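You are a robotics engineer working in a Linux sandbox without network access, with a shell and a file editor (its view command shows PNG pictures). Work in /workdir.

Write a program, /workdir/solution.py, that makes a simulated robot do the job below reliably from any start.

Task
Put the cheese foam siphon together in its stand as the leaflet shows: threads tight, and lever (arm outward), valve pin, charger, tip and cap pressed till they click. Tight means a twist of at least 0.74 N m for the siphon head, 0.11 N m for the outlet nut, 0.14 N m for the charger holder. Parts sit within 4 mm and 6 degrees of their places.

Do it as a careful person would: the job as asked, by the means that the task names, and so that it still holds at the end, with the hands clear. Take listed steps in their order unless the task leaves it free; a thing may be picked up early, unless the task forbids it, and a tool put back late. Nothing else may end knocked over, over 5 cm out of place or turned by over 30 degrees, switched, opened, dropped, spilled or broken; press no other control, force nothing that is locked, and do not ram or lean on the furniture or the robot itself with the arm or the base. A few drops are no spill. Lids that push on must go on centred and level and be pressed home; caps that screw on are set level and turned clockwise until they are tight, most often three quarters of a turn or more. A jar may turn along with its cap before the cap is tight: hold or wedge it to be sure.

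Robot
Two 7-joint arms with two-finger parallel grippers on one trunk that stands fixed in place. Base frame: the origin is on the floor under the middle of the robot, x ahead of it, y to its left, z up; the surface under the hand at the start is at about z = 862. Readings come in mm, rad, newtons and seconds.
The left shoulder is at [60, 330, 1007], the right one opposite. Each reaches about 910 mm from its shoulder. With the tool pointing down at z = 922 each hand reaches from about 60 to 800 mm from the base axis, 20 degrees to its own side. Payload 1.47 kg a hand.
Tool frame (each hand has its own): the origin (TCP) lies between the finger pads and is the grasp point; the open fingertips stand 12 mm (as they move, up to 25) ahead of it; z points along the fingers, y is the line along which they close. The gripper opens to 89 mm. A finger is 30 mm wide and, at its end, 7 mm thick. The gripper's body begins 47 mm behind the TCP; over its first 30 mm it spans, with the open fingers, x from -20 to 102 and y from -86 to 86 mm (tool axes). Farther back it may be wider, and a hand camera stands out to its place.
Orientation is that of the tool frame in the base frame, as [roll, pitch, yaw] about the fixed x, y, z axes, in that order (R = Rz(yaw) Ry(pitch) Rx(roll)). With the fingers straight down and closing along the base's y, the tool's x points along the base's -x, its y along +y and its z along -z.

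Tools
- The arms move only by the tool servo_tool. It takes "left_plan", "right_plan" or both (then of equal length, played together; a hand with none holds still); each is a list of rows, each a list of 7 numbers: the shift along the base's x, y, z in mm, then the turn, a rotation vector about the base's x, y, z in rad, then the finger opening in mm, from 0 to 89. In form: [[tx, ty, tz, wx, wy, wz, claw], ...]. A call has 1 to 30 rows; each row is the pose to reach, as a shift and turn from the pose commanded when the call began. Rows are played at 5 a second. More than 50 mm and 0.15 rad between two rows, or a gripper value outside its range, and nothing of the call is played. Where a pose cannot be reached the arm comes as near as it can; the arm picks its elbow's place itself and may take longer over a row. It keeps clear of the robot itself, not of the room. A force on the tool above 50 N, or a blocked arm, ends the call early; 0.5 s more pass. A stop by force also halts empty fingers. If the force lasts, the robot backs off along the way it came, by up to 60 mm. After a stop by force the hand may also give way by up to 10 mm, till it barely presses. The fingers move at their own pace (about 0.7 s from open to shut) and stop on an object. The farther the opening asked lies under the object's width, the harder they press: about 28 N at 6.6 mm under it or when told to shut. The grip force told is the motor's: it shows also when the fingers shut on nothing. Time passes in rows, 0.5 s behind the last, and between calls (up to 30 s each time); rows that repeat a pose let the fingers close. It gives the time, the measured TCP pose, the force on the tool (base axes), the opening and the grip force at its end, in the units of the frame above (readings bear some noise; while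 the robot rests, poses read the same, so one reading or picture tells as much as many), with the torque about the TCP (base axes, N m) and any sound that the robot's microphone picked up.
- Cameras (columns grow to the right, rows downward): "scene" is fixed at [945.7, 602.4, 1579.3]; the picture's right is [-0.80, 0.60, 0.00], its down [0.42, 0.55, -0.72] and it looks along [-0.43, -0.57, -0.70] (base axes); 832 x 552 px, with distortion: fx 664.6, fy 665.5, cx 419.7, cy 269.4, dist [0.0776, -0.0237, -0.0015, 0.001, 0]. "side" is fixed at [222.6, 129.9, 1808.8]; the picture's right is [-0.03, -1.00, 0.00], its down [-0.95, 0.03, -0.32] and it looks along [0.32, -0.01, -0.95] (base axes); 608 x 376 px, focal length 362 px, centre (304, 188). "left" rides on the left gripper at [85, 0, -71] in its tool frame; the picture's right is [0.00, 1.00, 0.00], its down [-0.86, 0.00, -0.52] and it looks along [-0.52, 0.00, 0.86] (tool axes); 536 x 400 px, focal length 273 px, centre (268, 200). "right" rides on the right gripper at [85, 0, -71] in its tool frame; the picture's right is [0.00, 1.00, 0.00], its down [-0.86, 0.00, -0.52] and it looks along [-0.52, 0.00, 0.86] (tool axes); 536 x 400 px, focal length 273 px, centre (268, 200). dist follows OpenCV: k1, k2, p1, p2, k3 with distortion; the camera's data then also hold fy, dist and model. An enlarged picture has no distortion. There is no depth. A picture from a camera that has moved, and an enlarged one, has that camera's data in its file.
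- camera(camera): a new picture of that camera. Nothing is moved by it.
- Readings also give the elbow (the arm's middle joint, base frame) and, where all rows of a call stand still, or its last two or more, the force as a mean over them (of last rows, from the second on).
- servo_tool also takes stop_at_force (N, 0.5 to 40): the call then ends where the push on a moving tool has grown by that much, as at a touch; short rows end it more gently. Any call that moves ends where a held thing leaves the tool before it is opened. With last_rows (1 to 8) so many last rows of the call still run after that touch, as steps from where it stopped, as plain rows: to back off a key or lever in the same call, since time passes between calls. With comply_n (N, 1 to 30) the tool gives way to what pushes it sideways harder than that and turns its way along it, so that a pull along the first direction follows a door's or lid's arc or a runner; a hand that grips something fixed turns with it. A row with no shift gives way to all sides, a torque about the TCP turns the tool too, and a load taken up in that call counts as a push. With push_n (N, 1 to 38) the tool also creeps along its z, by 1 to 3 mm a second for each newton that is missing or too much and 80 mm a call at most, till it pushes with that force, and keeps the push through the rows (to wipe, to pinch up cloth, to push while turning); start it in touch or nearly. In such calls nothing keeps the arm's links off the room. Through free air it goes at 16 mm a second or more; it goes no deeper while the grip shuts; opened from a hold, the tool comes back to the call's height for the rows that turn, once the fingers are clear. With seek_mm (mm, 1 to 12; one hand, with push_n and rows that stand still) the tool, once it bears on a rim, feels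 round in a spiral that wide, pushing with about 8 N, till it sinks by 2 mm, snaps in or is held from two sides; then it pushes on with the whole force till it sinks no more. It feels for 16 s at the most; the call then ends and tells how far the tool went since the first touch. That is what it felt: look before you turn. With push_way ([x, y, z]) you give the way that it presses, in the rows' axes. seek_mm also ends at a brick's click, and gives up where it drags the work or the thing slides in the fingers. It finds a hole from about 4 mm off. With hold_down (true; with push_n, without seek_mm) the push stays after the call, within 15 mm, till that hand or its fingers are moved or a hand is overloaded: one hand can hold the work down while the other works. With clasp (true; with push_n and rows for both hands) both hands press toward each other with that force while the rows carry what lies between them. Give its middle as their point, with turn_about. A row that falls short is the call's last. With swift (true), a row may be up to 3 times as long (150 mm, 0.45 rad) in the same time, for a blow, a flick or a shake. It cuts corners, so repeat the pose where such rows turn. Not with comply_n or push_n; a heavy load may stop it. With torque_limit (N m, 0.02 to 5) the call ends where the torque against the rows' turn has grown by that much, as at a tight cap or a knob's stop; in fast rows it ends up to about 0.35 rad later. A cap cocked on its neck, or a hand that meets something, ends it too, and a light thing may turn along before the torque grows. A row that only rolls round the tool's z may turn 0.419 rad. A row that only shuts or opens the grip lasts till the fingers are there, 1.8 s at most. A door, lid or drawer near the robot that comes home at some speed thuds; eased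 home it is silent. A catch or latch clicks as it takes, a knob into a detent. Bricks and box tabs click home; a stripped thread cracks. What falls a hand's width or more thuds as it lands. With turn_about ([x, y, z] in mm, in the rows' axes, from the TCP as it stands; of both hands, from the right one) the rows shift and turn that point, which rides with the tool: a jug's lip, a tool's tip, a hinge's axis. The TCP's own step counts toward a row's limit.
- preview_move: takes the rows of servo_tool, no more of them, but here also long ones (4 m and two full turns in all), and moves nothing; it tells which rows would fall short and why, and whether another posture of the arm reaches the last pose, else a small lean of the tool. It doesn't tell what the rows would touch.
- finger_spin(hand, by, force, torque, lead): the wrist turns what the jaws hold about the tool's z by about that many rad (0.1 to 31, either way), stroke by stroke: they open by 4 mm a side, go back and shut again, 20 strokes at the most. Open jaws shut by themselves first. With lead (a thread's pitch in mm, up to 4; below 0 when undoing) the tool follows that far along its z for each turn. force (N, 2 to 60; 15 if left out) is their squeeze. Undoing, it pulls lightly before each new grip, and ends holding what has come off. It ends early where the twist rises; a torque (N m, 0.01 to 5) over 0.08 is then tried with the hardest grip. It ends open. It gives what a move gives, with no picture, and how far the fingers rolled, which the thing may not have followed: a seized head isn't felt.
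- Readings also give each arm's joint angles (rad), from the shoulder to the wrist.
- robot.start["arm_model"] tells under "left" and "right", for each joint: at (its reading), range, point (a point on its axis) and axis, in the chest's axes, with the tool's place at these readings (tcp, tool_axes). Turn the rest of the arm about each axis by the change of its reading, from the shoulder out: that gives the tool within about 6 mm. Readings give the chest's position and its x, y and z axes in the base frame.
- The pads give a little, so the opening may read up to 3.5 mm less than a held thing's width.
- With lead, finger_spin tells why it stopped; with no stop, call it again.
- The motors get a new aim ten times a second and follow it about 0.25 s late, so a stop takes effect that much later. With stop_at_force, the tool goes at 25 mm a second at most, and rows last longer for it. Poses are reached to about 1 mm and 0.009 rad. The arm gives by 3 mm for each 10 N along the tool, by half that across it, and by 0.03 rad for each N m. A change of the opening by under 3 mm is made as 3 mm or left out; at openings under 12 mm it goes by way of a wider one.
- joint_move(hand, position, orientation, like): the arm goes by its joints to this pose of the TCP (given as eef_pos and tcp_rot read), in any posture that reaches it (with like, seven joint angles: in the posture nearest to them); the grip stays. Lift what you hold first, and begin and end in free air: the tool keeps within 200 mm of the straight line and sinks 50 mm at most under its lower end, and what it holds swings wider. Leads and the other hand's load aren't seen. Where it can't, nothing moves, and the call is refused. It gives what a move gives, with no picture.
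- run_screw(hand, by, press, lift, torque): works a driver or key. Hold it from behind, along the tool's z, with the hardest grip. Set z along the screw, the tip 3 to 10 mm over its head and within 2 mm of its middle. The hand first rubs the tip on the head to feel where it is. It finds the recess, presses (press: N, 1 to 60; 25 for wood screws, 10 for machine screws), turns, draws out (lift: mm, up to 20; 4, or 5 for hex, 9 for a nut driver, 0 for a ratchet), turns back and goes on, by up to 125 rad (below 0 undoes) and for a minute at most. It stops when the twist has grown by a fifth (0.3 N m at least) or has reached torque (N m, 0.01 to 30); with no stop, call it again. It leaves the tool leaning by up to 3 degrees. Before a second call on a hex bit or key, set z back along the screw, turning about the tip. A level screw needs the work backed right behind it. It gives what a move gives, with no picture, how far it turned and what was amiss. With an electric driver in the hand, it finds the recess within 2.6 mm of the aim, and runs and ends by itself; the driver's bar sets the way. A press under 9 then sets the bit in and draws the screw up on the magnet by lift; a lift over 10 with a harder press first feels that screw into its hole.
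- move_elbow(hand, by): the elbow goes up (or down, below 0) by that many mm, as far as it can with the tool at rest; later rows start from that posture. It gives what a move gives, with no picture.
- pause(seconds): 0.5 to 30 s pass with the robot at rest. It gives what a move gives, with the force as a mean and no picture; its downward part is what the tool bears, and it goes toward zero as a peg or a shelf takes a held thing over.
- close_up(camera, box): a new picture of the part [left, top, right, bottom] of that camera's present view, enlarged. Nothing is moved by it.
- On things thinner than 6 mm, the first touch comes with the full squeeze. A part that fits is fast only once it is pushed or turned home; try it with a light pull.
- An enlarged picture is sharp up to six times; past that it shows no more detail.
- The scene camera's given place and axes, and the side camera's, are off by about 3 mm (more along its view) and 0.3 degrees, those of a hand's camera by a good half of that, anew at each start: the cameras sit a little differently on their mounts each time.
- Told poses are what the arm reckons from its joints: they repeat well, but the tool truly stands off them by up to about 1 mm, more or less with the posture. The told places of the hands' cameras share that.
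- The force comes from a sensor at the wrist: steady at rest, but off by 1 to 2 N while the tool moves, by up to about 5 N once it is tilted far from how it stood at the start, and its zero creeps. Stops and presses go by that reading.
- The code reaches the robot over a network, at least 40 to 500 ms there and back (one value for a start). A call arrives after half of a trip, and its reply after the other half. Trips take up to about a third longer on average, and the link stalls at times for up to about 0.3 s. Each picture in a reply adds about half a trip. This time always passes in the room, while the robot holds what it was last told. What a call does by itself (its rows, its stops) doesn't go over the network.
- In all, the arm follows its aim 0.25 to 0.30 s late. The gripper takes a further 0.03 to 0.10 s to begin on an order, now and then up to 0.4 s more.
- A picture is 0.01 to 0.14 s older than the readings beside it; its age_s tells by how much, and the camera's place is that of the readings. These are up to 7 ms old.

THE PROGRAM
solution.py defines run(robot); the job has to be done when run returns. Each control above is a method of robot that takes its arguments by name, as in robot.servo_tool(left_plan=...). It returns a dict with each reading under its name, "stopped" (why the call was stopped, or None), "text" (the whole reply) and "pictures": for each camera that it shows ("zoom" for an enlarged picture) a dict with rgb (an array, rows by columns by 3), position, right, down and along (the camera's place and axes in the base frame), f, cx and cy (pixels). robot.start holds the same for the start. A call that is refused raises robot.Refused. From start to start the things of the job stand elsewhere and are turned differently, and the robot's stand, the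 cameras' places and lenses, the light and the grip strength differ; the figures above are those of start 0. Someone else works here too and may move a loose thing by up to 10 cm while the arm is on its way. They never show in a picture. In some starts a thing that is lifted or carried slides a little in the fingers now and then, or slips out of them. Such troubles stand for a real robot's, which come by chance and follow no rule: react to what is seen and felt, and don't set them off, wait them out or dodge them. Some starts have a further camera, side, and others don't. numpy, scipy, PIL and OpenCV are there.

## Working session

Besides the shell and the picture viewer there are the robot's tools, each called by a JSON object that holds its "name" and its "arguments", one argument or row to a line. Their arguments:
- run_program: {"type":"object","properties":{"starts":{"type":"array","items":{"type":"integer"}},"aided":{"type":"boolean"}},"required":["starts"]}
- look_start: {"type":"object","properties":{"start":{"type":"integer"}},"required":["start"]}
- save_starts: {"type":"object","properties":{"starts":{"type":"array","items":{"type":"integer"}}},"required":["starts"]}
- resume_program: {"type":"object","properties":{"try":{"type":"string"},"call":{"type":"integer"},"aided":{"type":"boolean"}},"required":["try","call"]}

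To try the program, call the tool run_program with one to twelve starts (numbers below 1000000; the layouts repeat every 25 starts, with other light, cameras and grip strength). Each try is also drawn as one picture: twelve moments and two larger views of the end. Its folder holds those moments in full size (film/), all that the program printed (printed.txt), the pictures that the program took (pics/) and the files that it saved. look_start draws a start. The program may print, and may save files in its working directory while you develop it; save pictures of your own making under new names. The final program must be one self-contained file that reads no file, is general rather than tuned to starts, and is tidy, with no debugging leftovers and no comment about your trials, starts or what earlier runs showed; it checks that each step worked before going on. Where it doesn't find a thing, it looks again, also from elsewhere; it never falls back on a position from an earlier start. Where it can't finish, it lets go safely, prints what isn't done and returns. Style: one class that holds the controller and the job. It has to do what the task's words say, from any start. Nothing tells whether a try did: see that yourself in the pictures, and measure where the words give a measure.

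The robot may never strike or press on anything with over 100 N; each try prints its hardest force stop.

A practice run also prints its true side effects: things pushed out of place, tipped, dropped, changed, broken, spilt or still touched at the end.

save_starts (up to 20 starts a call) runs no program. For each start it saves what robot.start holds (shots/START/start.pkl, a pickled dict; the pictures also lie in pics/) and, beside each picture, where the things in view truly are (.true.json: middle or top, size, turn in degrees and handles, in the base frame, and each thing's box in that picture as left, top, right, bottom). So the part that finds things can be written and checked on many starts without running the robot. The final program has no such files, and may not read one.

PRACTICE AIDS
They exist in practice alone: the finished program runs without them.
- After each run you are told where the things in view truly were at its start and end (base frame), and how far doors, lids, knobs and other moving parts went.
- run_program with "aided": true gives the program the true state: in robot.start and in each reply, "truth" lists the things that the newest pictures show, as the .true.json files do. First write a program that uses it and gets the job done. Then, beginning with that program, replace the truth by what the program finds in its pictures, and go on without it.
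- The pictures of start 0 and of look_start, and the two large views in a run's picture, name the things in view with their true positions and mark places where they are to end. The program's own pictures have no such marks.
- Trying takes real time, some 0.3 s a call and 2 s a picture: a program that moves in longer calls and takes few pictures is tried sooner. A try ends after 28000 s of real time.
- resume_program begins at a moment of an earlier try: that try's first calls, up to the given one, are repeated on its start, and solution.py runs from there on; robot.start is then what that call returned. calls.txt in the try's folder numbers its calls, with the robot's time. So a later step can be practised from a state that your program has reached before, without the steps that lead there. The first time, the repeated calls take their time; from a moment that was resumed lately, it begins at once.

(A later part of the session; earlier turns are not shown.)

```bash
cd /workdir; ls; ls src dev; wc -l src/*.py; cat src/5_find.py
```

```text
__pycache__
dev
pics
runs
shots
solution.py
src
start0
tmp
dev:
audit.py
auditall
brief
dry.py
dryall
e1.py
e10.py
e2.py
e3.py
e4.py
e5.py
e6.py
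e7.py
e8.py
e9.py
ed.py
hook.py
lib0.py
log
mk
mont.py
off.py
picks.py
probe.py
probe2.py
rect.py
seq.py
show.py
sol.py
soldev.py
span
t202.py
t202b.py
t202c.py
t209.py
t212.py
t239.py
t24.py
t24b.py
t24c.py
t6.py
t_all.py
t_col.py
t_fing.py
t_fit.py
t_flip.py
t_guess.py
t_jm.py
t_meas.py
t_meas2.py
t_mount.py
t_plan.py
t_ref.py
t_rz.py
t_sits.py
torq
yaws.py

src:
0_head.py
1_init.py
2_plan.py
3_see.py
4_fit.py
5_find.py
6_take.py
7_set.py
8_fasten.py
9_run.py
   293 src/0_head.py
    66 src/1_init.py
   323 src/2_plan.py
   124 src/3_see.py
   172 src/4_fit.py
   327 src/5_find.py
   252 src/6_take.py
   248 src/7_set.py
   175 src/8_fasten.py
   119 src/9_run.py
  2099 total
    # ------------------------------------------------------------------ finding things

    def tint(self, view, colour):
        """Per pixel: how much it looks like this colour (0 to 1)."""
        if colour not in view:
            ratio = cv2.GaussianBlur(view["rgb"].astype(np.float32), (0, 0), 0.9) / self.mat_colour[view["camera"]]
            usual, spread = np.float32(COLOURS[colour])
            off = (np.log(ratio + 0.08) @ SHADES.T - usual) / spread
            view[colour] = 1 / (1 + dot(off, off) ** 3)
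        return view[colour]

    def ridges(self, view, slack):
        """For eight directions: how clear an edge of that direction is within slack pixels."""
        if ("ridges", slack) not in view:
            slopes = self.slopes(view)
            steep = slopes[..., 0]
            crest = np.clip(3 * steep / cv2.dilate(steep, np.ones((3, 3))) - 2, 0, 1) * steep ** 2 / (steep ** 2 + 2)
            reach = cv2.getStructuringElement(cv2.MORPH_ELLIPSE, (2 * slack + 1,) * 2)
            view["ridges", slack] = np.stack([cv2.blur(cv2.dilate(
                crest * np.clip(2.5 * slopes[..., 1:] @ np.float32(way[:2]) - 1.2, 0, 1), reach), (3, 3))
                .astype(np.float16) for way in heading(circle(8))])
        return view["ridges", slack]

    def sketch(self, name, pose, eye):
        """A few points of a thing as seen from about there: on its edges (with tangents), faces and around it."""
        middle, reach = self.extent(name)
        way = carry(inverse(pose), eye) - middle
        key = name, tuple(np.round(5 * unit(way))), round(2 * np.log(size(way)))
        if key not in self.cache:
            points, tangents, normals, weights = self.outline(name, pose, eye)
            frames, lengths, _, colours = self.skin(name)
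            facing = dot(frames[:, 2], unit(middle + way - frames[:, 0]))
            faces = np.flatnonzero((colours != "") & (facing > np.where(colours == "mirror", 0.8, 0.35)))
            faces = faces[evenly(lengths[faces] * facing[faces], 90)]
            faces = faces[~self.hidden(frames[faces, 0] + 0.3 * frames[faces, 2], middle + way, {name: np.eye(4)})]
            edges, faces = evenly(weights, 60), faces[::1 + len(faces) // 40]
            rays = unit(points[edges] - middle - way)
            aside = unit(np.cross(rays, tangents[edges]))
            around = points[edges] + aside * np.sign(dot(aside, normals[edges]))[:, None] * (2.5 + reach / 20)
            around = around[~self.hidden(around + 2 * reach * rays, middle + way, {name: np.eye(4)})]
            self.cache[key] = points[edges], tangents[edges], frames[faces, 0], colours[faces], around
        return self.cache[key]

    def likeness(self, view, name, pose, offsets):
        """How well the view's colours suit the thing at the pose, shifted by each of the offsets (0 to 1)."""
        _, _, faces, colours, _ = self.sketch(name, pose, place(view["pose"]))
        pixels = self.project(view, carry(pose, faces) + offsets[:, None])
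        return sum((self.sample(self.tint(view, colour), pixels[:, colours == colour]).sum(1)
                    for colour in set(colours)), np.zeros(len(offsets))) / max(len(faces), 1)

    def rests(self, name, odd=False):
        """The ways in which a thing usually lies on a level top, or all the other ways."""
        if name == "leaflet":
            return turn(Z, bearing(axis(self.mat, 0)) + np.arange(-0.36, 0.37, 0.04)) @ turn(Y, LEAFLET_LEAN)
        if name == "lever":
            roll, pitch = grid(circle(12), (-1, -0.5, 0, 0.5, 1)) if odd else ([np.pi / 2, -np.pi / 2], 0.09)
            tilts = turn(Y, pitch) @ turn(X, roll)
        elif odd:
            tilts = turn(Y, np.array([0, 0.12, 0.38, 0.5, 0.62, 1]) * np.pi)
        else:
            tilts = turn(Y, [0 if name in STANDING else np.pi / 2])
        found = []
        for tilt in tilts:
            level = shift(-carry(tilt, self.extent(name)[0])) @ tilt
            level[2, 3] -= self.bottom(name, level)
            round_about = abs(tilt[2, 2]) > 0.999 and name not in ("head", "lever", "block")
            found += list(turn(Z, circle(1 if round_about else 48 if name == "block" else 24)) @ level)
        return found

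    def guesses(self, view, name, near=None, odd=False, off_mat=False):
        """Rough poses of a thing that suit the view, best first; near is a point and a distance."""
        middle, reach = self.extent(name)
        eye, step = place(view["pose"]), np.clip(reach / 8, 2, 5)
        spots = self.mat_spots(step, 130)
        x, y, _ = carry(inverse(self.mat), spots).T
        if near:
            wanted = size((spots - near[0])[:, :2]) < near[1]
        elif name == "leaflet":
            wanted = x > MAT_HALF[0] - 20
        else:
            wanted = ((self.mat_margin(spots) < -8) == off_mat) & (x > -MAT_HALF[0] - 8)
        rests = self.rests(name, odd)
        scale = view["focal"] / (eye[2] - MAT_Z)
        own = np.max([self.tint(view, colour) for colour in set(self.skin(name)[3]) - {""}], 0)
        middles = spots + carry(rests[len(rests) // 2], middle)
        pixels = np.round(self.project(view, middles)).astype(int)
        wanted &= ((pixels >= 0) & (pixels < own.shape[::-1])).all(1)
        wanted[wanted] = cv2.blur(own, (int(1.2 * min(reach, 70) * scale) | 1,) * 2).T[tuple(pixels[wanted].T)] > 0.1
        wanted[wanted] = ~self.hidden(middles[wanted] + 4 * Z, eye, {n: p for n, p in self.poses.items() if n != name})
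        spots, cells = spots[wanted], (x // 90 * 100 + y // 90)[wanted]
        ridges = self.ridges(view, int(np.clip(round(0.6 * step * scale), 1, 8)))
        found = []
        for cell, rest in itertools.product(set(cells), rests):
            centre = spots[cells == cell].mean(0)
            pose, offsets = shift(centre) @ rest, spots[cells == cell] - centre
            colour = self.likeness(view, name, pose, offsets)
            offsets, colour = offsets[colour > 0.3], colour[colour > 0.3]
            if not len(offsets):
                continue
            points, tangents, _, _, around = self.sketch(name, pose, eye)
            alike = self.sample(own, self.project(view, carry(pose, around) + offsets[:, None])).mean(1)
            along = self.project(view, carry(pose, points + tangents)) - self.project(view, carry(pose, points))
            ways = np.round((bearing(along) + np.pi / 2) * 8 / np.pi).astype(int) % 8
            pixels = np.round(self.project(view, carry(pose, points) + offsets[:, None])).astype(int)
            inside = np.clip(pixels, 0, np.array(ridges.shape[:0:-1]) - 1)
            edges = np.where((pixels == inside).all(-1), ridges[ways, inside[..., 1], inside[..., 0]], 0.2)
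            scores = edges.mean(1) * colour * (1 - (0.4 if odd else 0.8) * alike)
            found += [(scores[i], offsets[i], pose) for i in np.argsort(-scores)[:4]]
        found.sort(key=lambda guess: -guess[0])
        return [(score, shift(offset) @ pose) for score, offset, pose in found[:400] if score > 0.08]

    def bunches(self, name, guesses):
        """The guesses sorted by place: for each place its best score and a few clearly different poses."""
        bunches = []
        for score, pose in guesses:
            apart = [size(self.middle(name, pose) - self.middle(name, poses[0])) for _, poses in bunches]
            if min(apart, default=np.inf) > 0.5 * self.extent(name)[1] + 4:
                bunches.append((score, [pose]))
                continue
            poses = bunches[np.argmin(apart)][1]
            if all(size(twist(pose, other)) > 0.4 or size(place(pose) - place(other)) > 9 for other in poses[:12]):
                poses.append(pose)
        return bunches

    def judge(self, view, name, pose):
        """Fit a loose thing to the view from a rough pose; the sighting's worth counts edges and colours."""
        ray = unit(self.middle(name, pose) - place(view["pose"]))
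        tilt = 0.015 if abs(pose[2, 2]) > 0.999 or name == "leaflet" else 0.12
        spread = np.diag([2.5, 2.5, 2.5, tilt, tilt, min(4 / self.extent(name)[1], 0.14)])
        spread[:3, :3] += 3 * np.outer(ray, ray)
        sighting = self.sight(view, {name: pose}, spread)
        colour = 1 if name == "bottle" else self.likeness(view, name, sighting["pose"], np.zeros((1, 3)))[0]
        edges = sighting["score"] / (0.55 if name in FAINT else 0.72) * min(sighting["shown"] / 0.6, 1)
        return dict(sighting, edges=edges, worth=edges * min(colour / 0.7, 1), view=view)

    def settled(self, name, pose, eye):
        """The pose, laid level and onto the table, the mat or the block where it is nearly so."""
        up = pose[2, :3]
        rests = [(-0.135, np.sign(up[1]), -0.045)] if name == "lever" else [up * Z, up * (X + Y)]
        for rest in unit(np.array(rests)):
            if rest @ up > 0.988:
                pose = displaced(pose, self.extent(name)[0], np.r_[0, 0, 0, np.cross(pose[:3, :3] @ rest, Z)])
        ray, points = self.middle(name, pose) - eye, carry(pose, self.skin(name)[0][:, 0])
        ground = np.maximum(self.floor(self.middle(name, pose)), self.block_top(points, 4) * (name in PARTS[1:]))
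        gap = (points[:, 2] - ground).min()
        way = Z + 8 * unit(ray)[2] * unit(ray)
        return shift(-gap * way / way[2]) @ pose if gap < 1 + size(ray) / 70 and name != "leaflet" else pose

    def clashes(self, name, pose):
        """Whether a thing at this pose would lie partly inside another one."""
        own = self.balls_at(name, pose)[::3]
        others = [self.balls_at(*thing) for thing in self.poses.items() if thing[0] not in (name, "leaflet")]
        return any(np.mean((size(own[:, None, :3] - balls[:, :3]) < balls[:, 3]).any(1)) > 0.2 for balls in others)

    def note(self, sighting, needed):
        """Keep the pose of a sighted thing if the sighting is worth that much; returns it if so."""
        if sighting["worth"] < needed:
            return None
        name = sighting["name"]
        pose = self.settled(name, sighting["pose"], place(sighting["view"]["pose"]))
        if self.clashes(name, pose):
            return None
        self.poses[name] = pose
        return sighting

    def close_look(self, camera, name, pose):
        return self.shoot(camera, self.middle(name, pose), self.extent(name)[1] + 12)

    def best_fit(self, view, name, poses):
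        best = max((self.judge(view, name, pose) for pose in poses), key=WORTH)
        return max(best, self.judge(view, name, best["pose"]), key=WORTH)

    def right_way(self, sighting):
        """The sighting, with the part turned upside down if that accounts for more of the picture's edges."""
        name, pose = sighting["name"], sighting["pose"]
        if name not in REVERSIBLE or abs(pose[2, 2]) < 0.9:
            return sighting
        middle = self.extent(name)[0]
        turned = self.best_fit(sighting["view"], name,
                               pose @ shift(middle) @ turn(X, np.pi) @ shift(0, 0, (-6, 0, 6)) @ shift(-middle))
        best = max(sighting, turned, key=lambda fit: fit["length"] * (fit["score"] - 0.15))
        return dict(sighting, pose=best["pose"])

    def find(self, name, views, tried=(), **where):
        """Search the views for a thing, but not at spots tried twice; returns the best sighting of it, enlarged."""
        leads = [(score, view["camera"], poses) for view in views
                 for score, poses in self.bunches(name, self.guesses(view, name, **where))
                 if sum(size(self.middle(name, poses[0]) - spot) < 20 for spot in tried) < 2]
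        best = {"name": name, "worth": 0.0}
        for _, camera, poses in sorted(leads, key=lambda lead: -lead[0])[:6]:
            if best["worth"] < SURE:
                view = self.close_look(camera, name, poses[0])
                best = max(best, self.best_fit(view, name, poses[:12 if where.get("odd") else 5]), key=WORTH)
        return best

    def look_again(self, hand, name, pose):
        """Fit a thing anew from where the hand is, there or (if it was known) near by; returns the sighting or None."""
        view = self.close_look(hand, name, pose)
        best = self.best_fit(view, name, [pose])
        best["worth"] = max(best["worth"], best["edges"] - 0.15)
        if best["worth"] < SURE and name in PARTS[1:]:
            guesses = self.guesses(view, name, (self.middle(name, pose), 14), odd=True)
            for _, poses in self.bunches(name, guesses)[:2]:
                best = max(best, self.best_fit(view, name, poses[:12]), key=WORTH)
        if best["worth"] >= LIKELY or name not in self.poses:
            return self.note(best, LIKELY)
        across = np.cross(self.middle(name, best["pose"]) - self.middle(name), axis(view["pose"]))
        stayed = size(across) < 4 and size(twist(pose, best["pose"])) < 0.2
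        return (stayed and self.note(best, POSSIBLE)
                or self.note(self.find(name, [self.scan(hand)], near=(place(pose), 160)), LIKELY))

    def examine(self, name, pose):
        """Look from near at what may be the thing; tells whether it is."""
        point = self.middle(name, pose)
        hand = min(self.free_hands(), key=lambda hand: size(self.shoulder[hand] - point))
        self.park(OTHER[hand])
        return self.overlook(hand, point, 200 + 1.5 * self.extent(name)[1]) and self.look_again(hand, name, pose)

    def free_hands(self):
        return [hand for hand in HANDS if not self.held[hand]]

    def survey(self, along, across, height):
        """Views of the mat by the free hands from these places."""
        views = []
        for hand in self.free_hands()[:2 if across else 1]:
            point = carry(self.mat, np.array([along, across * np.sign(self.shoulder[hand][1]), 0]))
            if not views and size((place(self.tool(OTHER[hand])) - point)[:2]) < 250:
                self.park(OTHER[hand])
            if self.overlook(hand, point, height):
                views.append(self.scan(hand))
        return views

    def track_down(self, name, views, usual, tried, thorough):
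        """Look from near at what may be the thing, lying as usual or not, and keep what is most like it."""
        doubts = [usual]
        for odd, off_mat in ((False, True), (True, False), (True, True))[:2 + thorough]:
            if name in PARTS[1:] and max(map(WORTH, doubts)) < 1:
                doubts.append(self.find(name, views, tried, odd=odd, off_mat=off_mat))

        def merit(sighting):
            return sighting["worth"] - 0.2 * (self.mat_margin(self.middle(name, sighting["pose"])) < -8)

        seen = []
        for doubt in sorted((doubt for doubt in doubts if doubt["worth"] > LIKELY / 2), key=merit, reverse=True):
            if max(map(merit, seen), default=0) < SURE:
                tried.append(self.middle(name, doubt["pose"]))
                seen += filter(None, [self.examine(name, doubt["pose"])])
                self.poses.pop(name, None)
        if seen:
            self.note(max(seen, key=merit), LIKELY)

    def hunt(self, names, ruled_out=()):
        """Look over the mat from one place after another till these things are found; tells whether they are."""
        for name in names:
            self.poses.pop(name, None)
        tried = {name: 2 * list(ruled_out) for name in names}
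        for overlook in OVERLOOKS:
            views, usual = self.survey(*overlook), {}
            for name in names:
                if name not in self.poses:
                    usual[name] = self.find(name, views, tried[name])
                    self.note(usual[name], SURE if len(names) > 1 else np.inf)
            for name in names:
                if name not in self.poses:
                    self.track_down(name, views, usual[name], tried[name], overlook != OVERLOOKS[0])
            if all(name in self.poses for name in names):
                return True
        return False

    def look_elsewhere(self, name):
        """See whether something else has been mistaken for a part that can't be taken; tells whether it has."""
        pose = self.poses[name]
        found = self.hunt([name], [self.middle(name)])
        self.poses.setdefault(name, pose)
        return found

    def locate(self, name):
        """Tells whether a thing's place is known, after looking for it if need be."""
        if name in self.lost and name not in self.poses:
            self.examine(name, self.lost[name])
        self.lost.pop(name, None)
        if name not in self.poses and not self.hunt([name]):
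            return False
        if self.at_block(name):
            for thing in ("block", name):
                self.examine(thing, self.poses[thing])
        return True

    def at_block(self, name):
        """Whether a part lies on the drying block or so near that a finger hardly fits between."""
        return name != "stand" and self.block_top(self.balls_at(name, self.poses[name])[:, :3], -20).any()

    def find_leaflet(self):
        """Find the leaflet behind the mat, so as to keep clear of it."""
        point = carry(self.mat, np.array([MAT_HALF[0] + 110, 0, 110]))
        aside, elevation, roll = grid((-0.3, -0.15, 0, 0.15, 0.3), (0.6, 0.75, 0.9), (0, np.pi))
        for hand in HANDS:
            tools = self.aim(hand, point, bearing(-axis(self.mat, 0)) + aside, elevation, 450, roll, 0.15 + 0 * roll)
            self.park(OTHER[hand])
            if (self.reach(hand, tools, 3 * abs(aside), room=20) is not None
                    and self.note(self.find("leaflet", [self.scan(hand)]), LIKELY)):
                return

    def calibrate(self, hand):
        """See the stand with the hand turned in several ways, to learn how the camera sits on its mount."""
        azimuth, elevation, roll = grid(circle(12), (0.9, 1.15, 1.4), circle(12))
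        rows, values = [np.c_[np.eye(3) / 4, np.zeros((3, 3))], 2 * np.eye(6)[5:]], [np.zeros(3), [2 * MAT_Z]]
        tools = []
        for _ in range(4):
            choices = self.aim(hand, self.middle("stand"), azimuth, elevation, 215, roll, 0.12 + 0 * roll)
            alike = sum((np.exp(np.sum(choices[:, :3, :3] * tool[:3, :3], (1, 2)) - 1) for tool in tools), 0 * roll)
            before = place(self.poses["stand"])
            sighting = (self.reach(hand, choices, alike, room=20) is not None
                        and self.look_again(hand, "stand", self.poses["stand"]))
            if not sighting:
                break
            if tools and size(place(self.poses["stand"]) - before) > 15:
                self.calibrate(hand)
                return
            tools.append(self.tool(hand))
            rows.append(np.c_[-tools[-1][:3, :3], np.eye(3)])
            values.append(place(sighting["pose"]))
        if tools:
            solution = np.linalg.lstsq(np.vstack(rows), np.concatenate(values), rcond=None)[0]
            self.mount_error[hand] = self.mount_error[hand] + solution[:3]
            self.poses["stand"] = shift(solution[3:])
```

```bash
cd /workdir; cat src/6_take.py
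```

```text
    # ------------------------------------------------------------------ taking and setting down

    def grips(self, name, pose):
        """The ways to take a thing at this pose: tool poses, widths, costs, and kinds (below 0: can't set it in)."""
        found = []
        pitch, side, share, spin = grid(np.arange(-11, 13), np.arange(-2, 3), (1, 0.6), circle(36))
        lean = pitch * np.pi / 12
        for handle, (height, width, deepest, aside, bare) in enumerate(HANDLES[name]):
            foot, slant = LEVER_AXES[handle] if name == "lever" else (0 * Z, 0)
            shaft = pose @ shift(foot) @ turn(Y, slant) @ shift(height * Z)
            upright = shaft[2, 2]
            if bare is None:
                shaft = shaft @ turn(Z, bearing(shaft[2])) @ turn(X, np.pi / 2)
            level = 0 if abs(shaft[2, 2]) > 0.95 else bearing(shaft[2])
            offset = np.choose(side + 2, (-12.5, -aside, 0, aside, 12.5))
            frames = shaft @ turn(Z, level + spin) @ turn(Y, lean) @ turn(X, np.pi) @ shift(offset, 0, 0)
            corners = carry(frames, np.array([(x, y * (width / 2 + 9), 0) for x in (-15.5, 15.5) for y in (-1, 1)]))
            ground = np.maximum(self.floor(corners), self.block_top(corners, -1))
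            room = (corners[..., 2] - ground - 0.7).min(-1) / np.maximum(-frames[:, 2, 2], 0.01)
            depth = np.minimum(room, deepest) * share
            tools = frames @ shift(0, 0, depth - tip_ahead(width))
            lowest = height - depth * np.cos(lean) - offset * np.sin(lean) - 16 * abs(np.sin(lean))
            cost = 2 * (1 - depth / deepest) + 0.15 * abs(side) ** 3 + np.maximum(2.5 - depth, 0)
            usable = (depth > 1.2) & (frames[:, 2, 2] < 0.01)
            setting = ((bare is not None and lowest >= bare) & (abs(side) < 2) & (depth > 0.35 * deepest)
                       & (abs(pitch) < 8))
            if bare is None:
                usable &= (abs(upright) < 0.5) & (abs(np.cos(spin)) > 0.85) & (abs(pitch) < 8)
                cost += 2 + 3 * abs(np.sin(spin))
            elif name == "bottle":
                usable &= lowest > 124 if handle else abs(pitch) > 3
                cost += handle * (1 + 9 * (upright < 0.5))
            elif name == "lever":
                setting &= (side * pitch > 0) & (abs(pitch) > 4) & (abs(np.sin(2 * (level + spin))) < 0.6)
                cost += 0.5 * np.minimum(abs(abs(pitch) - 6), 3) + (side * pitch <= 0)
            elif name in STANDING:
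                cost += 1.5 * abs(lean) * max(upright, 0)
            if name == "lever" and usable.any():
                usable[usable] = self.hand_clearance(tools[usable], width + 3, self.balls_at(name, pose)) > 0
            for failed in self.misses:
                cost += 3 * (size(place(tools - failed)) < 8) * (np.sum((tools * failed)[:, :3, :3], (1, 2)) > 2.8)
            found.append((tools, width + 0 * cost, np.where(usable, cost, np.inf),
                          np.where(setting, 1, -1) * (120 * handle + 5 * (pitch + 11) + side + 3)))
        return [np.concatenate(column) for column in zip(*found)]

    def seat(self, name):
        parent, spot, angle, _ = SEATS[name]
        return self.poses[parent] @ shift(spot) @ turn(Z, angle)

    def ways_in(self, name, within):
        """Routes that bring a part, held so, down onto its seat and leave it, and the options to rate them with."""
        seat = self.seat(name)
        pivot = shift(place(self.poses["head"] if name == "lever" else seat))
        spins = pivot @ turn(Z, circle(24)) @ inverse(pivot) @ self.seated(name, seat)
        lowest = shift(OFF_THE_ARM * (name == "lever")) @ inverse(within)
        routes = spins[:, None] @ [shift(0, 0, SEATS[name][3] + 40) @ inverse(within), lowest, lowest @ shift(-45 * Z)]
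        beneath = [other for other in self.built if size(place(self.poses[other] - seat)[:2]) < 5]
        return routes, {"opening": WIDTHS[name] + 8, "room": 0.5, "ignore": (name, SEATS[name][0], *beneath),
                        "grasp": (name, WIDTHS[name], 0)}

    def gaps(self, spots, name, pose):
        """How far each spot (rows) is from each ball (columns) of a thing, seen from above, and the balls' heights."""
        balls = self.balls_at(name, pose)
        return size(spots[:, None, :2] - balls[:, :2]) - balls[:, 3], balls[:, 2] - MAT_Z

    def spans(self, spots):
        """How far the spots are from the nearer and from the farther shoulder."""
        return np.sort([size((spots - self.shoulder[hand])[:, :2]) for hand in HANDS], 0)

    def free_spots(self, name):
        """A few roomy spots for a thing within easy reach, and their costs."""
        reach = min(self.extent(name)[1], 45)
        spots = self.mat_spots(15, -55)
        things = [thing for thing in {**self.poses, "siphon": shift(self.site)}.items() if thing[0] != name]
        things += [("stand", shift(point)) for point in self.lane[1::2]]
        gaps, heights = (np.hstack(column) for column in zip(*(self.gaps(spots, *thing) for thing in things)))
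        near, far = self.spans(spots)
        costs = (4 * np.exp((reach - gaps) / (15 + 0.4 * np.minimum(heights, 140))).max(1)
                 + 20 * (gaps.min(1) < reach + 8)
                 + (np.maximum(far - 600, 0) + abs(np.clip(near, 330, 520) - near)) / 80)
        chosen = []
        for i in np.argsort(costs):
            if len(chosen) < 5 and all(size(spots[i] - spots[chosen]) > 55):
                chosen.append(i)
        return spots[chosen], costs[chosen]

    def ways_down(self, name, within):
        """Routes that lay a thing, held so, on a free spot of the mat, and the options to rate them with."""
        spots, costs = self.free_spots(name)
        sides = within if name == "lever" else within @ turn(Z, bearing(within[1]) + np.array([0.5, -0.5]) * np.pi)
        level = np.array(self.rests(name)[::24]) @ inverse(sides)
        lying, tilts = list(level), [0, 0]
        for tool in level[level[:, 2, 2] > -0.5]:       # too flat for the hand: the thing is left to topple
            tilts.append(np.arccos(max(-tool[2, 2], -1)) - 0.9)
            tool = displaced(tool, carry(within, self.extent(name)[0]),
                             np.r_[0, 0, 0, tilts[-1] * unit(np.cross(Z, axis(tool) + 0.001 * axis(tool, 0)))])
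            lying.append(shift(-self.bottom(name, tool @ within) * Z) @ tool)
        spot, spin, way = grid(range(len(spots)), circle(12), range(len(lying)))
        tools = shift(spots[spot]) @ turn(Z, spin) @ np.array(lying)[way]
        return shift(0, 0, (50, 0)) @ tools[:, None], {
            "costs": costs[spot] + 6 * np.array(tilts)[way] + 3 * (way > 1), "opening": WIDTHS[name] + 11, "room": 2,
            "ignore": (name,)}

    def plan_pick(self, name, onward):
        """The best way to take a loose thing, counting the onward routes: (cost, hand, grip, gap to the fingers)."""
        pose = self.poses[name]
        tools, widths, costs, kinds = self.grips(name, pose)
        allowed = np.isfinite(costs) & ((kinds > 0) | (onward == self.ways_down))
        best, later = (np.inf, None, None, None), {}
        for (gap, room, extra), width, hand in itertools.product(((16, 1.5, 0), (7, 0.5, 1.5), (6, -2.5, 9)),
                                                                 np.unique(widths), HANDS):
            chosen = np.flatnonzero(allowed & (widths == width) & (costs + extra < best[0]))
            if not len(chosen):
                continue
            routes, opening = tools[chosen, None] @ shift(0, 0, (-55, 0, -20, 0)), min(width + gap, 89)
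            routes[:, 1] = lifted(routes[:, 1])
            for cost, i, _ in self.foresee(hand, routes, {name} - {"lever"}, costs=costs[chosen] + extra,
                                           opening=opening, room=room, grasp=(name, width)):
                if cost > best[0]:
                    break
                key = hand, kinds[chosen[i]]
                if key not in later:
                    ways, options = onward(name, inverse(tools[chosen[i]]) @ pose)
                    later[key] = self.effort(hand, ways, **options)
                if cost + later[key] < best[0]:
                    best = cost + later[key], hand, chosen[i], gap
        return best

    def pick(self, name, hand, index, gap):
        """Take a loose part by the planned grip; tells whether the hand has it."""
        tools, widths, _, _ = self.grips(name, self.poses[name])
        goal, width = tools[index], widths[index]
        self.park(OTHER[hand])
        if (not self.set_jaws(hand, min(width + gap, 89))
                or self.reach(hand, (goal @ shift(0, 0, (-55, 0)))[None], ignore=(name,), room=-6) is None):
            self.misses.append(goal)
            return False
        shaded = any(size(self.middle(name) - spot) < 5 for spot in self.unclear)
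        if not self.look_again(hand, name, self.poses[name]) and not shaded:
            self.unclear.append(self.middle(name))
            self.lost[name] = self.poses.pop(name)
            return False
        tools, _, costs, _ = self.grips(name, self.poses[name])
        if size(place(tools[index] - goal)) > 12 or size(twist(goal, tools[index])) > 0.35 or costs[index] > 99:
            return False
        goal = tools[index]
        for back, pace in ((25, 5), (3, 5), (0, 1.5)):
            if self.slide(hand, goal @ shift(0, 0, -back), pace=pace, stop_at_force=6)["stopped"]:
                break
        if size(place(self.tool(hand) - goal)) < 3:
            self.nudge(hand, claw=SQUASHED.get(name, 0))
        if abs(self.opening(hand) - SQUASHED.get(name, width) + 1) > 3:
            self.misses.append(goal)
            self.nudge(hand, claw=width + gap)
            self.nudge(hand, -55 * axis(goal))
            self.lost[name] = self.poses.pop(name)
            return False
        self.held[hand] = name, inverse(self.tool(hand)) @ self.poses.pop(name)
        self.gripped[hand] = self.opening(hand)
        self.nudge(hand, 14 * Z if name == "stand" else place(lifted(goal) - goal), pace=10)
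        return self.holds(hand)

    def holds(self, hand):
        """Whether the hand still has its part as it took it; one that has slipped is set free and forgotten."""
        if self.held[hand] and (self.opening(hand) < self.gripped[hand] - 4 or self.state[hand + "_grasp_force"] < 1):
            (name, within), self.held[hand] = self.held[hand], None
            print(f"The {name} has slipped from the fingers.")
            pose = self.tool(hand) @ within
            self.lost[name] = shift((MAT_Z - self.bottom(name, pose)) * Z) @ pose
            self.nudge(hand, claw=self.gripped[hand] + 8)
            self.nudge(hand, -45 * axis(self.tool(hand)), pace=15)
        return bool(self.held[hand])

    def let_go(self, hand, back=45, slip=(0, 0, 0)):
        """Stop pushing, open the fingers a little, slip them off that way if one is given, and draw the hand back."""
        if size(place(self.tool(hand)) - self.aimed[hand]) > 2:
            self.nudge(hand, place(self.tool(hand)) - self.aimed[hand], pace=4)
        tool, width = self.tool(hand), self.opening(hand)
        if self.held[hand]:
            name, within = self.held[hand]
            self.poses[name], self.held[hand], width = tool @ within, None, max(width, WIDTHS[name])
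        if np.any(slip):
            self.nudge(hand, claw=width + 6)
            self.nudge(hand, slip, pace=4, stop_at_force=4)
        self.nudge(hand, claw=width + 11)
        self.nudge(hand, -back * axis(tool), pace=15)

    def put_down(self, hand):
        """Lay what the hand holds on a free spot, turned so that it is easy to take again; tells whether it did."""
        name, within = self.held[hand]
        routes, options = self.ways_down(name, within)
        self.park(OTHER[hand])
        if name == PARTS[len(self.built)]:
            costs = np.full(len(routes), np.inf)
            for _, index, _ in list({plan[1]: plan for plan in self.rank(hand, routes, **options)}.values())[:16]:
                self.poses[name] = routes[index, -1] @ within
                costs[index] = min(self.plan_pick(name, self.ways_in)[0], 50)
                del self.poses[name]
                if costs[index] < EASY_PICK / 2:
                    break
            options["costs"] = costs
        index = self.reach(hand, routes, **options)
        if index is None:
            return False
        self.slide(hand, shift(8 * Z) @ routes[index, -1], pace=5, stop_at_force=4)
        self.slide(hand, shift(-3 * Z) @ routes[index, -1], pace=1.5, stop_at_force=3)
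        self.let_go(hand)
        self.poses[name] = routes[index, -1] @ within
        toppling = min(size(rest[2, :3] - self.poses[name][2, :3]) for rest in self.rests(name)) > 0.1
        if toppling and name in (*STANDING, "lever"):
            self.hunt([name])
        return True

    def relay(self, name):
        """Move a loose thing to a free spot; tells whether it did."""
        for _ in range(6):
            if any(self.held.values()) or not self.locate(name):
                return False
            _, hand, index, gap = self.plan_pick(name, self.ways_down)
            if hand is None:
                return False
            if self.pick(name, hand, index, gap) and self.put_down(hand):
                return True
        return False

    def make_room(self, name):
        """Move the nearest loose part away from a thing; tells whether it did."""
        gaps = {other: self.gaps(self.middle(name)[None], other, self.poses[other])[0].min()
                for other in PARTS[1:] if other in self.poses and other not in (name, *self.built)}
        return any(self.relay(other) for other in sorted(gaps, key=gaps.get)
                   if gaps[other] < self.extent(name)[1] + (70 if other == "bottle" else 25))

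    def fetch(self, name):
        """Get a part into a hand, by a grip that can set it in; returns the hand, or None."""
        moves = 0
        for _ in range(12):
            if any(self.held.values()) or not self.locate(name):
                return None
            cost, hand, index, gap = self.plan_pick(name, self.ways_in)
            if moves < 4 and cost > EASY_PICK * (1 + moves):
                if not self.relay(name) and hand is None and self.locate(name):
                    self.make_room(name)
                moves += 1
                continue
            if hand is None:
                return None
            if name == "lever":
                self.face(hand, inverse(self.grips(name, self.poses[name])[0][index]) @ self.poses[name])
            if self.pick(name, hand, index, gap):
                return hand
        return None
```

```bash
cd /workdir; cat src/7_set.py src/9_run.py
```

```text
    # ------------------------------------------------------------------ setting parts in

    def adjust(self, sightings, priors):
        """The poses that suit all sightings at once, from priors (name: pose, spread); each view may be a bit off."""
        views = list({id(sighting["view"]) for sighting in sightings})
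        count = 6 * len(priors) + 3 * len(views)
        normal, pull = np.eye(count), np.zeros(count)
        for sighting in sightings:
            name, view, seen = sighting["name"], sighting["view"], sighting["pose"]
            pose, spread = priors[name]
            points, pivot = carry(seen, sighting["points"]), self.middle(name, seen)
            levers = self.levers(view, points, sighting["normals"], pivot)
            misses = (sighting["targets"] - dot(self.project(view, points), sighting["normals"])
                      + levers @ np.r_[pivot - self.middle(name, pose), twist(pose, seen)])
            rows = np.zeros((len(points), count))
            rows[:, 6 * list(priors).index(name) + np.arange(6)] = levers @ spread
            rows[:, 6 * len(priors) + 3 * views.index(id(view)) + np.arange(3)] = 0.8 * levers[:, :3]
            normal += rows.T * sighting["weights"] @ rows
            pull += rows.T * sighting["weights"] @ misses
        moves = np.linalg.solve(normal, pull)
        return {name: displaced(pose, self.extent(name)[0], spread @ moves[6 * i:6 * i + 6])
                for i, (name, (pose, spread)) in enumerate(priors.items())}

    def move_built(self, name, pose):
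        """Note that this built part has the pose, and that the others have gone along."""
        change = pose @ inverse(self.poses[name])
        for other in self.built:
            self.poses[other] = change @ self.poses[other]

    def fit_turn(self, views, turns):
        """Find by which of these turns the bosses, with what sits on them, suit the views; tells whether they show."""
        head = self.poses.pop("head")
        group = {"bosses": head, **{name: self.poses[name] for name in self.built[5:]}}
        spread = np.diag([1.5, 1.5, 0.5, 0.002, 0.002, 0.1])
        fits = [[self.sight(view, {name: spin @ pose for name, pose in group.items()}, spread) for view in views]
                for spin in head @ turn(Z, turns) @ inverse(head)]
        best = max(max(fits, key=lambda fit: sum(map(SCORE, fit))), key=SCORE)
        self.poses["head"] = head
        if best["score"] > 0.3:
            self.move_built("head", head @ turn(twist(head, best["pose"]) * Z))
        return best["score"] > 0.3

    def measure(self, name, pose, spread, views):
        """Fit the siphon and a part at about this pose to the views; returns the part's pose and how well both fit."""
        parent = SEATS[name][0]
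        priors = {parent: (self.poses[parent], np.diag([2, 2, 1, 0.004, 0.004, 0.06 * (parent == "head")])),
                  name: (pose, spread)}
        scores = []
        for share in (1.0, 0.35, 0.0):
            built = {other: self.poses[other] for other in (parent, *self.built[-5:]) if other != name}
            self.shown_at(name, pose)
            pairs = [[self.sight(view, group, np.diag([0.6] * 3 + [0] * 3) + share * priors[first][1])
                      for first, group in ((parent, built), (name, {name: pose}))] for view in views]
            scores = [[sighting["score"] for sighting in pair] for pair in pairs]
            poses = self.adjust([sighting for pair in pairs for sighting in pair if sighting["score"] > SHOWN], priors)
            self.move_built(parent, poses[parent])
            pose = poses[name]
        self.shown_at(name, pose)
        return pose, np.sort(scores, 0)[-2:].mean(0)

    def shown_at(self, name, pose):
        """Note the pose of a part, in a hand or not."""
        for hand, load in self.held.items():
            if load and load[0] == name:
                self.held[hand] = name, inverse(self.tool(hand)) @ pose
                return
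        self.poses[name] = pose

    def observe(self, hand, name, point, radius, earlier):
        """A view of a part and its seat by this hand's camera, from another side than the earlier views; or None."""
        scene = self.scene()
        azimuth, elevation = grid(circle(18), (0.3, 0.55, 0.8))
        sides = 2.5 * sum(np.cos(azimuth - bearing(place(view["pose"]) - point)) ** 4 for view in earlier) + 0 * azimuth
        for i, eye in enumerate(point + 190 * heading(azimuth, elevation)):
            for thing in (name, SEATS[name][0]):
                points = carry(scene[thing], self.sketch(thing, scene[thing], eye)[0])
                points = points[np.argsort(size(points - point))[:30]]
                others = {other: scene[other] for other in (name, *self.built) if other != thing}
                sides[i] += 3 * np.mean(self.hand_cut(points, eye, self.stance(OTHER[hand]))
                                        | self.hidden(points, eye, others))
            sides[i] += 0.7 * (self.mat_margin(point + (point - eye) * (point[2] - MAT_Z) / (eye[2] - point[2])) < 20)
        side, distance, roll, rise = grid(np.arange(len(sides)), (175, 235), circle(8), (0.05, 0.3))
        tools = self.aim(hand, point, azimuth[side], elevation[side], distance, roll, rise)
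        self.set_jaws(hand, 89)
        if self.reach(hand, tools, sides[side] + distance / 100, room=14) is None:
            return None
        return self.shoot(hand, point, radius)

    def gather(self, hand, name, point, radius, views, count):
        """Add so many views by this hand's camera to the views."""
        for _ in range(count):
            view = self.observe(hand, name, point, radius, views)
            views = views + [view] * (view is not None)
        return views

    def offset(self, name, pose):
        """The shift and the turn that would bring a part from this pose onto its seat."""
        seat = self.seat(name)
        rotation = twist(pose, seat) if name == "lever" else np.cross(axis(pose), Z)
        return place(seat) - place(pose), rotation

    def seated(self, name, pose):
        """A part's pose on its seat, turned about the upright as in this pose."""
        return shift(place(self.seat(name))) @ turn(Z, bearing(axis(pose, 0)))

    def steer(self, hand, off, **options):
        """Bring the held part in line with its seat, but for this shift."""
        name, within = self.held[hand]
        pose = self.tool(hand) @ within
        by, rotation = self.offset(name, pose)
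        goal = displaced(pose, np.zeros(3), np.r_[by + off, rotation]) @ inverse(within)
        return self.slide(hand, goal, **options)

    def height(self, hand):
        """How far the held part is above its seat."""
        name, within = self.held[hand]
        return -self.offset(name, self.tool(hand) @ within)[0][2]

    def slips(self, hand):
        """Poses that the held part may have: as it was taken, slid down, or (the lever) rolled about its arm."""
        name, within = self.held[hand]
        pose = self.tool(hand) @ within
        sinks = np.arange(0, np.clip(self.height(hand) - SEATS[name][3], 1, 0.6 * self.extent(name)[1]), 5)
        if name != "lever":
            return shift(0, 0, -sinks) @ pose
        sink, roll = grid(sinks[:2], sorted(0.12 * np.arange(-4, 5), key=abs))
        arm = shift(ARM_END) @ turn(Y, ARM_SLANT)
        return pose @ arm @ shift(0, 0, -sink) @ turn(Z, roll) @ inverse(arm)

    def measure_held(self, hand, views):
        """See how the held part sits in the fingers and over its seat; tells whether the siphon and the part show."""
        name, within = self.held[hand]
        narrowing = self.opening(hand) / WIDTHS[name] if name in SQUASHED else 1
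        squash = inverse(within) @ np.diag([1, narrowing, 1, 1]) @ within
        axes = np.kron(np.eye(2), self.tool(hand)[:3, :3])
        spreads = [axes @ np.diag([2.5 * play, 1, 2.5 * play, 0.03, 0.1 * play, 0.03]) @ axes.T for play in (1, 3)]
        if SEATS[name][0] == "head" and views[1:]:
            self.fit_turn(views[1:], 0.22 * np.arange(-2, 3))
        starts = self.slips(hand) @ squash
        doubts = 0.05 * (np.arange(len(starts)) > 0)
        scores = [np.mean([self.sight(view, {name: start}, spreads[0])["score"] for view in views]) for start in starts]
        before, fits = self.poses, []
        for spread, i in itertools.product(spreads, np.argsort(doubts - scores)[:3]):
            self.poses = dict(before)
            pose, fit = self.measure(name, starts[i], spread, views)
            fits.append({"worth": fit[1] - doubts[i] - 0.01 * len(fits), "fit": fit, "pose": pose, "poses": self.poses})
            if fit[1] > 0.45:
                break
        best = max(fits, key=WORTH)
        self.poses, shown = best["poses"], best["fit"] > (SHOWN, SHOWN + 0.1 * (name == "lever"))
        self.held[hand] = name, inverse(self.tool(hand)) @ best["pose"] @ inverse(squash) if shown[1] else within
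        return shown

    def line_up(self, hand):
        """Bring the held part just over its seat, and see to it that it is in line; tells whether it is."""
        name, within = self.held[hand]
        depth = SEATS[name][3]
        by, rotation = self.offset(name, self.scene()[name])
        if size(by[:2]) > 12 or size(rotation) > 0.15:
            routes, options = self.ways_in(name, within)
            self.park(OTHER[hand])
            if name == "lever":
                routes, options["room"] = routes[:1], -2
            if self.reach(hand, routes, **options) is None:
                return False
        hover = 40 if name == "bottle" else 12
        if self.steer(hand, (depth + hover) * Z, pace=6, stop_at_force=5)["stopped"]:
            self.nudge(hand, 8 * Z)
        if not self.holds(hand):
            return False
        point, radius = place(self.seat(name)) + (depth + hover - 2) * Z, max(WIDTHS[name] / 2 + hover + 6, 34)
        views = self.gather(OTHER[hand], name, point, radius, [self.shoot(hand, point, radius)], 2)
        siphon_shows, part_shows = self.measure_held(hand, views)
        if not siphon_shows:
            self.nudge(hand, 30 * Z)
            self.park(hand)
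            self.find_siphon()
        elif part_shows and size(self.offset(name, self.scene()[name])[1]) < 0.15:
            return not self.steer(hand, (depth + 3) * Z, pace=4, stop_at_force=5)["stopped"] and self.holds(hand)
        return False

    def lower(self, hand):
        """Ease the held part into its seat, trying to each side if it meets the rim; tells whether it is in."""
        name = self.held[hand][0]
        end = 3.5 if name in ("sieve", "gasket") else 0
        for aside in 1.3 * np.r_[[0 * Z], heading(2 * circle(5))]:
            self.steer(hand, aside + self.height(hand) * Z, pace=1, stop_at_force=5)
            self.nudge(hand, (end - self.height(hand)) * Z, pace=1.3, stop_at_force=7 if name in CLICKING[1:] else 4)
            if not self.holds(hand):
                break
            if self.height(hand) < np.clip(SEATS[name][3] - 2.5, end + 2, 10):
                return True
            self.nudge(hand, 4 * Z)
        return False

    def find_siphon(self):
        """Look for the stand anew; what is built has gone along with it."""
        name = "tower" if "bottle" in self.built else "stand"
        built = {part: self.poses.pop(part) for part in self.built}
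        moved = shift(place(self.poses.pop(name) - built["stand"]) * (X + Y)) if self.hunt([name]) else np.eye(4)
        self.poses.update({part: moved @ pose for part, pose in built.items()})
        self.site = place(self.poses["stand"])

    def set_in(self, hand):
        """Set the held part into its seat and let it go; tells whether it is there, having fallen in or not."""
        name = self.held[hand][0]
        self.clicks = 0
        for _ in range(3):
            if self.line_up(hand) and self.lower(hand):
                if name in CLICKING[1:]:
                    self.nudge(hand, -(self.height(hand) + 4) * Z, pace=1, stop_at_force=25)
                self.let_go(hand, slip=self.seat(name)[:3, :3] @ OFF_THE_ARM * (name == "lever"))
                self.poses[name] = self.seated(name, self.poses[name])
                self.built.append(name)
                return True
            self.nudge(hand, 10 * Z)
            if not self.holds(hand):
                self.nudge(hand, 30 * Z)
                return self.fell_in(name)
        self.nudge(hand, SEATS[name][3] * Z)
        self.put_down(hand)
        return False

    def sits(self, name):
        """See from two sides whether a built part is in its place; one that is gone gives None and is forgotten."""
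        pose, (middle, reach) = self.poses[name], self.extent(name)
        hand = max(HANDS, key=lambda hand: size(place(self.tool(hand) - pose)))
        self.park(OTHER[hand])
        views = self.gather(hand, name, carry(pose, middle), max(reach + 12, 34), [], 2)
        spread = np.diag([1, 1, 3, 0.05, 0.05, 0.08])
        if name == "lever":
            pose = max(pose @ turn(Z, np.arange(-9, 10) * 0.14),
                       key=lambda guess: sum(self.sight(view, {name: guess}, spread)["score"] for view in views))
        seen, fit = self.measure(name, pose, spread, views)
        by, rotation = self.offset(name, seen)
        if fit[1] < SHOWN or by[2] > 2.6:
            self.built.remove(name)
            del self.poses[name]
            return None
        self.poses[name] = self.seated(name, seen)
        return bool(size(by) < 3.5 and size(rotation) < 0.1)

    def fell_in(self, name):
        """See whether a part that is missing has fallen into its seat."""
        self.poses[name] = self.seat(name)
        self.built.append(name)
        return self.sits(name) is not None

    # ------------------------------------------------------------------ the job

    def choose_site(self):
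        """Choose the stand's place: where it is, unless a hand can't work on the siphon from above there."""
        here = place(self.poses["stand"])
        spots = np.r_[[here], self.mat_spots(10, -50)]
        lanes = np.linspace(here, spots, 7)[1:]
        near, far = self.spans(spots)
        costs = (np.maximum(near - EASY_REACH, 0) / 8 + np.maximum(370 - near, 0) / 30 + np.maximum(far - 600, 0) / 50
                 + size(spots - here) / 250 + np.maximum(130 - self.mat_margin(spots), 0) / 40)
        for name, pose in self.poses.items():
            gaps = np.array([self.gaps(points, name, pose)[0].min(1) - STAND_RADIUS for points in lanes])
            if name != "stand":
                costs += np.clip(1 - gaps[-1] / 50, 0, 1) + (gaps.min(0) < 8) * (0.5 if name in PARTS else 99)
        best = 0 if near[0] < EASY_REACH + 25 and far[0] < 720 else np.argmin(costs)
        self.site, self.lane = (spots[best], lanes[:, best]) if size(spots[best] - here) > 15 else (here, [])

    def in_the_way(self, name, margin):
        """Whether a part lies this near to the stand's lane, or would be hard to take from beside the siphon."""
        if len(self.lane) and self.gaps(self.lane, name, self.poses[name])[0].min() < STAND_RADIUS + margin:
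            return True
        if name == "bottle":
            return False
        self.poses["siphon"] = shift(self.site)
        cost = self.plan_pick(name, self.ways_down)[0]
        del self.poses["siphon"]
        return cost > EASY_PICK and cost > self.plan_pick(name, self.ways_down)[0] + 2

    def move_stand(self):
        """Carry the heavy stand along its lane, just clear of the mat; tells whether there was room to try."""
        tools, _, costs, _ = self.grips("stand", self.poses["stand"])
        way = self.site - place(self.poses["stand"])
        routes = shift(np.outer((0, 0, 0.33, 0.67, 1, 1), way)) @ tools[:, None] @ shift(0, 0, (-55, 0, 0, 0, 0, -45))
        plans = [(*plan, hand) for hand in HANDS
                 for plan in self.foresee(hand, routes, ("stand",), costs=costs, opening=89, room=3)[:1]]
        if not plans:
            return False
        _, index, _, hand = min(plans)
        if self.pick("stand", hand, index, 16):
            self.nudge(hand, (self.site - place(self.scene()["stand"])) * (X + Y), pace=5, stop_at_force=10)
            self.nudge(hand, -20 * Z, pace=1.5, stop_at_force=12)
            self.let_go(hand)
            if not self.examine("stand", shift(*place(self.poses["stand"])[:2], MAT_Z)):
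                del self.poses["stand"]
        return True

    def prepare(self):
        """Find everything, and give the stand a clear place within reach; tells whether the work can begin."""
        if not self.find_mat([self.develop(camera, self.lenses[camera]) for camera in ("scene", *HANDS)]):
            return False
        self.find_leaflet()
        self.hunt(SEARCH_ORDER)
        for hand in HANDS:
            if self.locate("stand"):
                self.park(OTHER[hand])
                self.calibrate(hand)
        margin = 8
        for attempt in range(8):
            if not self.locate("stand"):
                return False
            self.choose_site()
            for name in PARTS[1:]:
                if ((len(self.lane) or not attempt) and name in self.poses and self.locate(name)
                        and self.in_the_way(name, margin)):
                    self.relay(name)
            if not len(self.lane):
                break
            margin += 0 if self.move_stand() else 20
        self.built, self.done, self.lane = ["stand"], ["stand"], []
        return self.locate("stand")

    def fasten(self, name):
        """Make a part fast in the way that it needs; tells whether it is."""
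        if name in TIGHT:
            return self.screw(name)
        return name not in CLICKING or (name != "lever" or self.point_lever()) and self.press(name)

    def install(self, name):
        """Fetch a part, set it in, make it fast and check it; tells whether all that worked."""
        for _ in range(6):
            if name not in self.built:
                hand = self.fetch(name)
                if hand is None and name in self.poses and self.look_elsewhere(name):
                    continue
                if hand is None and (name in self.scene() or not self.fell_in(name)):
                    return False
                if hand and not self.set_in(hand):
                    continue
            fast = self.fasten(name)
            if name in self.built and self.sits(name) and fast:
                return True
        return False

    def withdraw(self):
        """Lay down or let go of what the hands still hold, and take them clear."""
        for hand in HANDS:
            if self.holds(hand):
                self.put_down(hand)
            elif self.opening(hand) > 3 and self.state[hand + "_grasp_force"] > 5:
                self.let_go(hand)
        for hand in HANDS:
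            self.park(hand)

    def work(self):
        if self.prepare():
            self.done.extend(itertools.takewhile(self.install, PARTS[1:]))

    def run(self):
        for step in (self.work, self.withdraw):
            try:
                step()
            except (self.robot.Refused, LookupError, ValueError) as trouble:
                print("Broken off:", repr(trouble))
        missing = [name for name in PARTS[1:] if name not in self.done]
        print("Not fitted: " + ", ".join(missing) if missing else "The siphon is put together.")


def run(robot):
    SiphonAssembler(robot).run()
```

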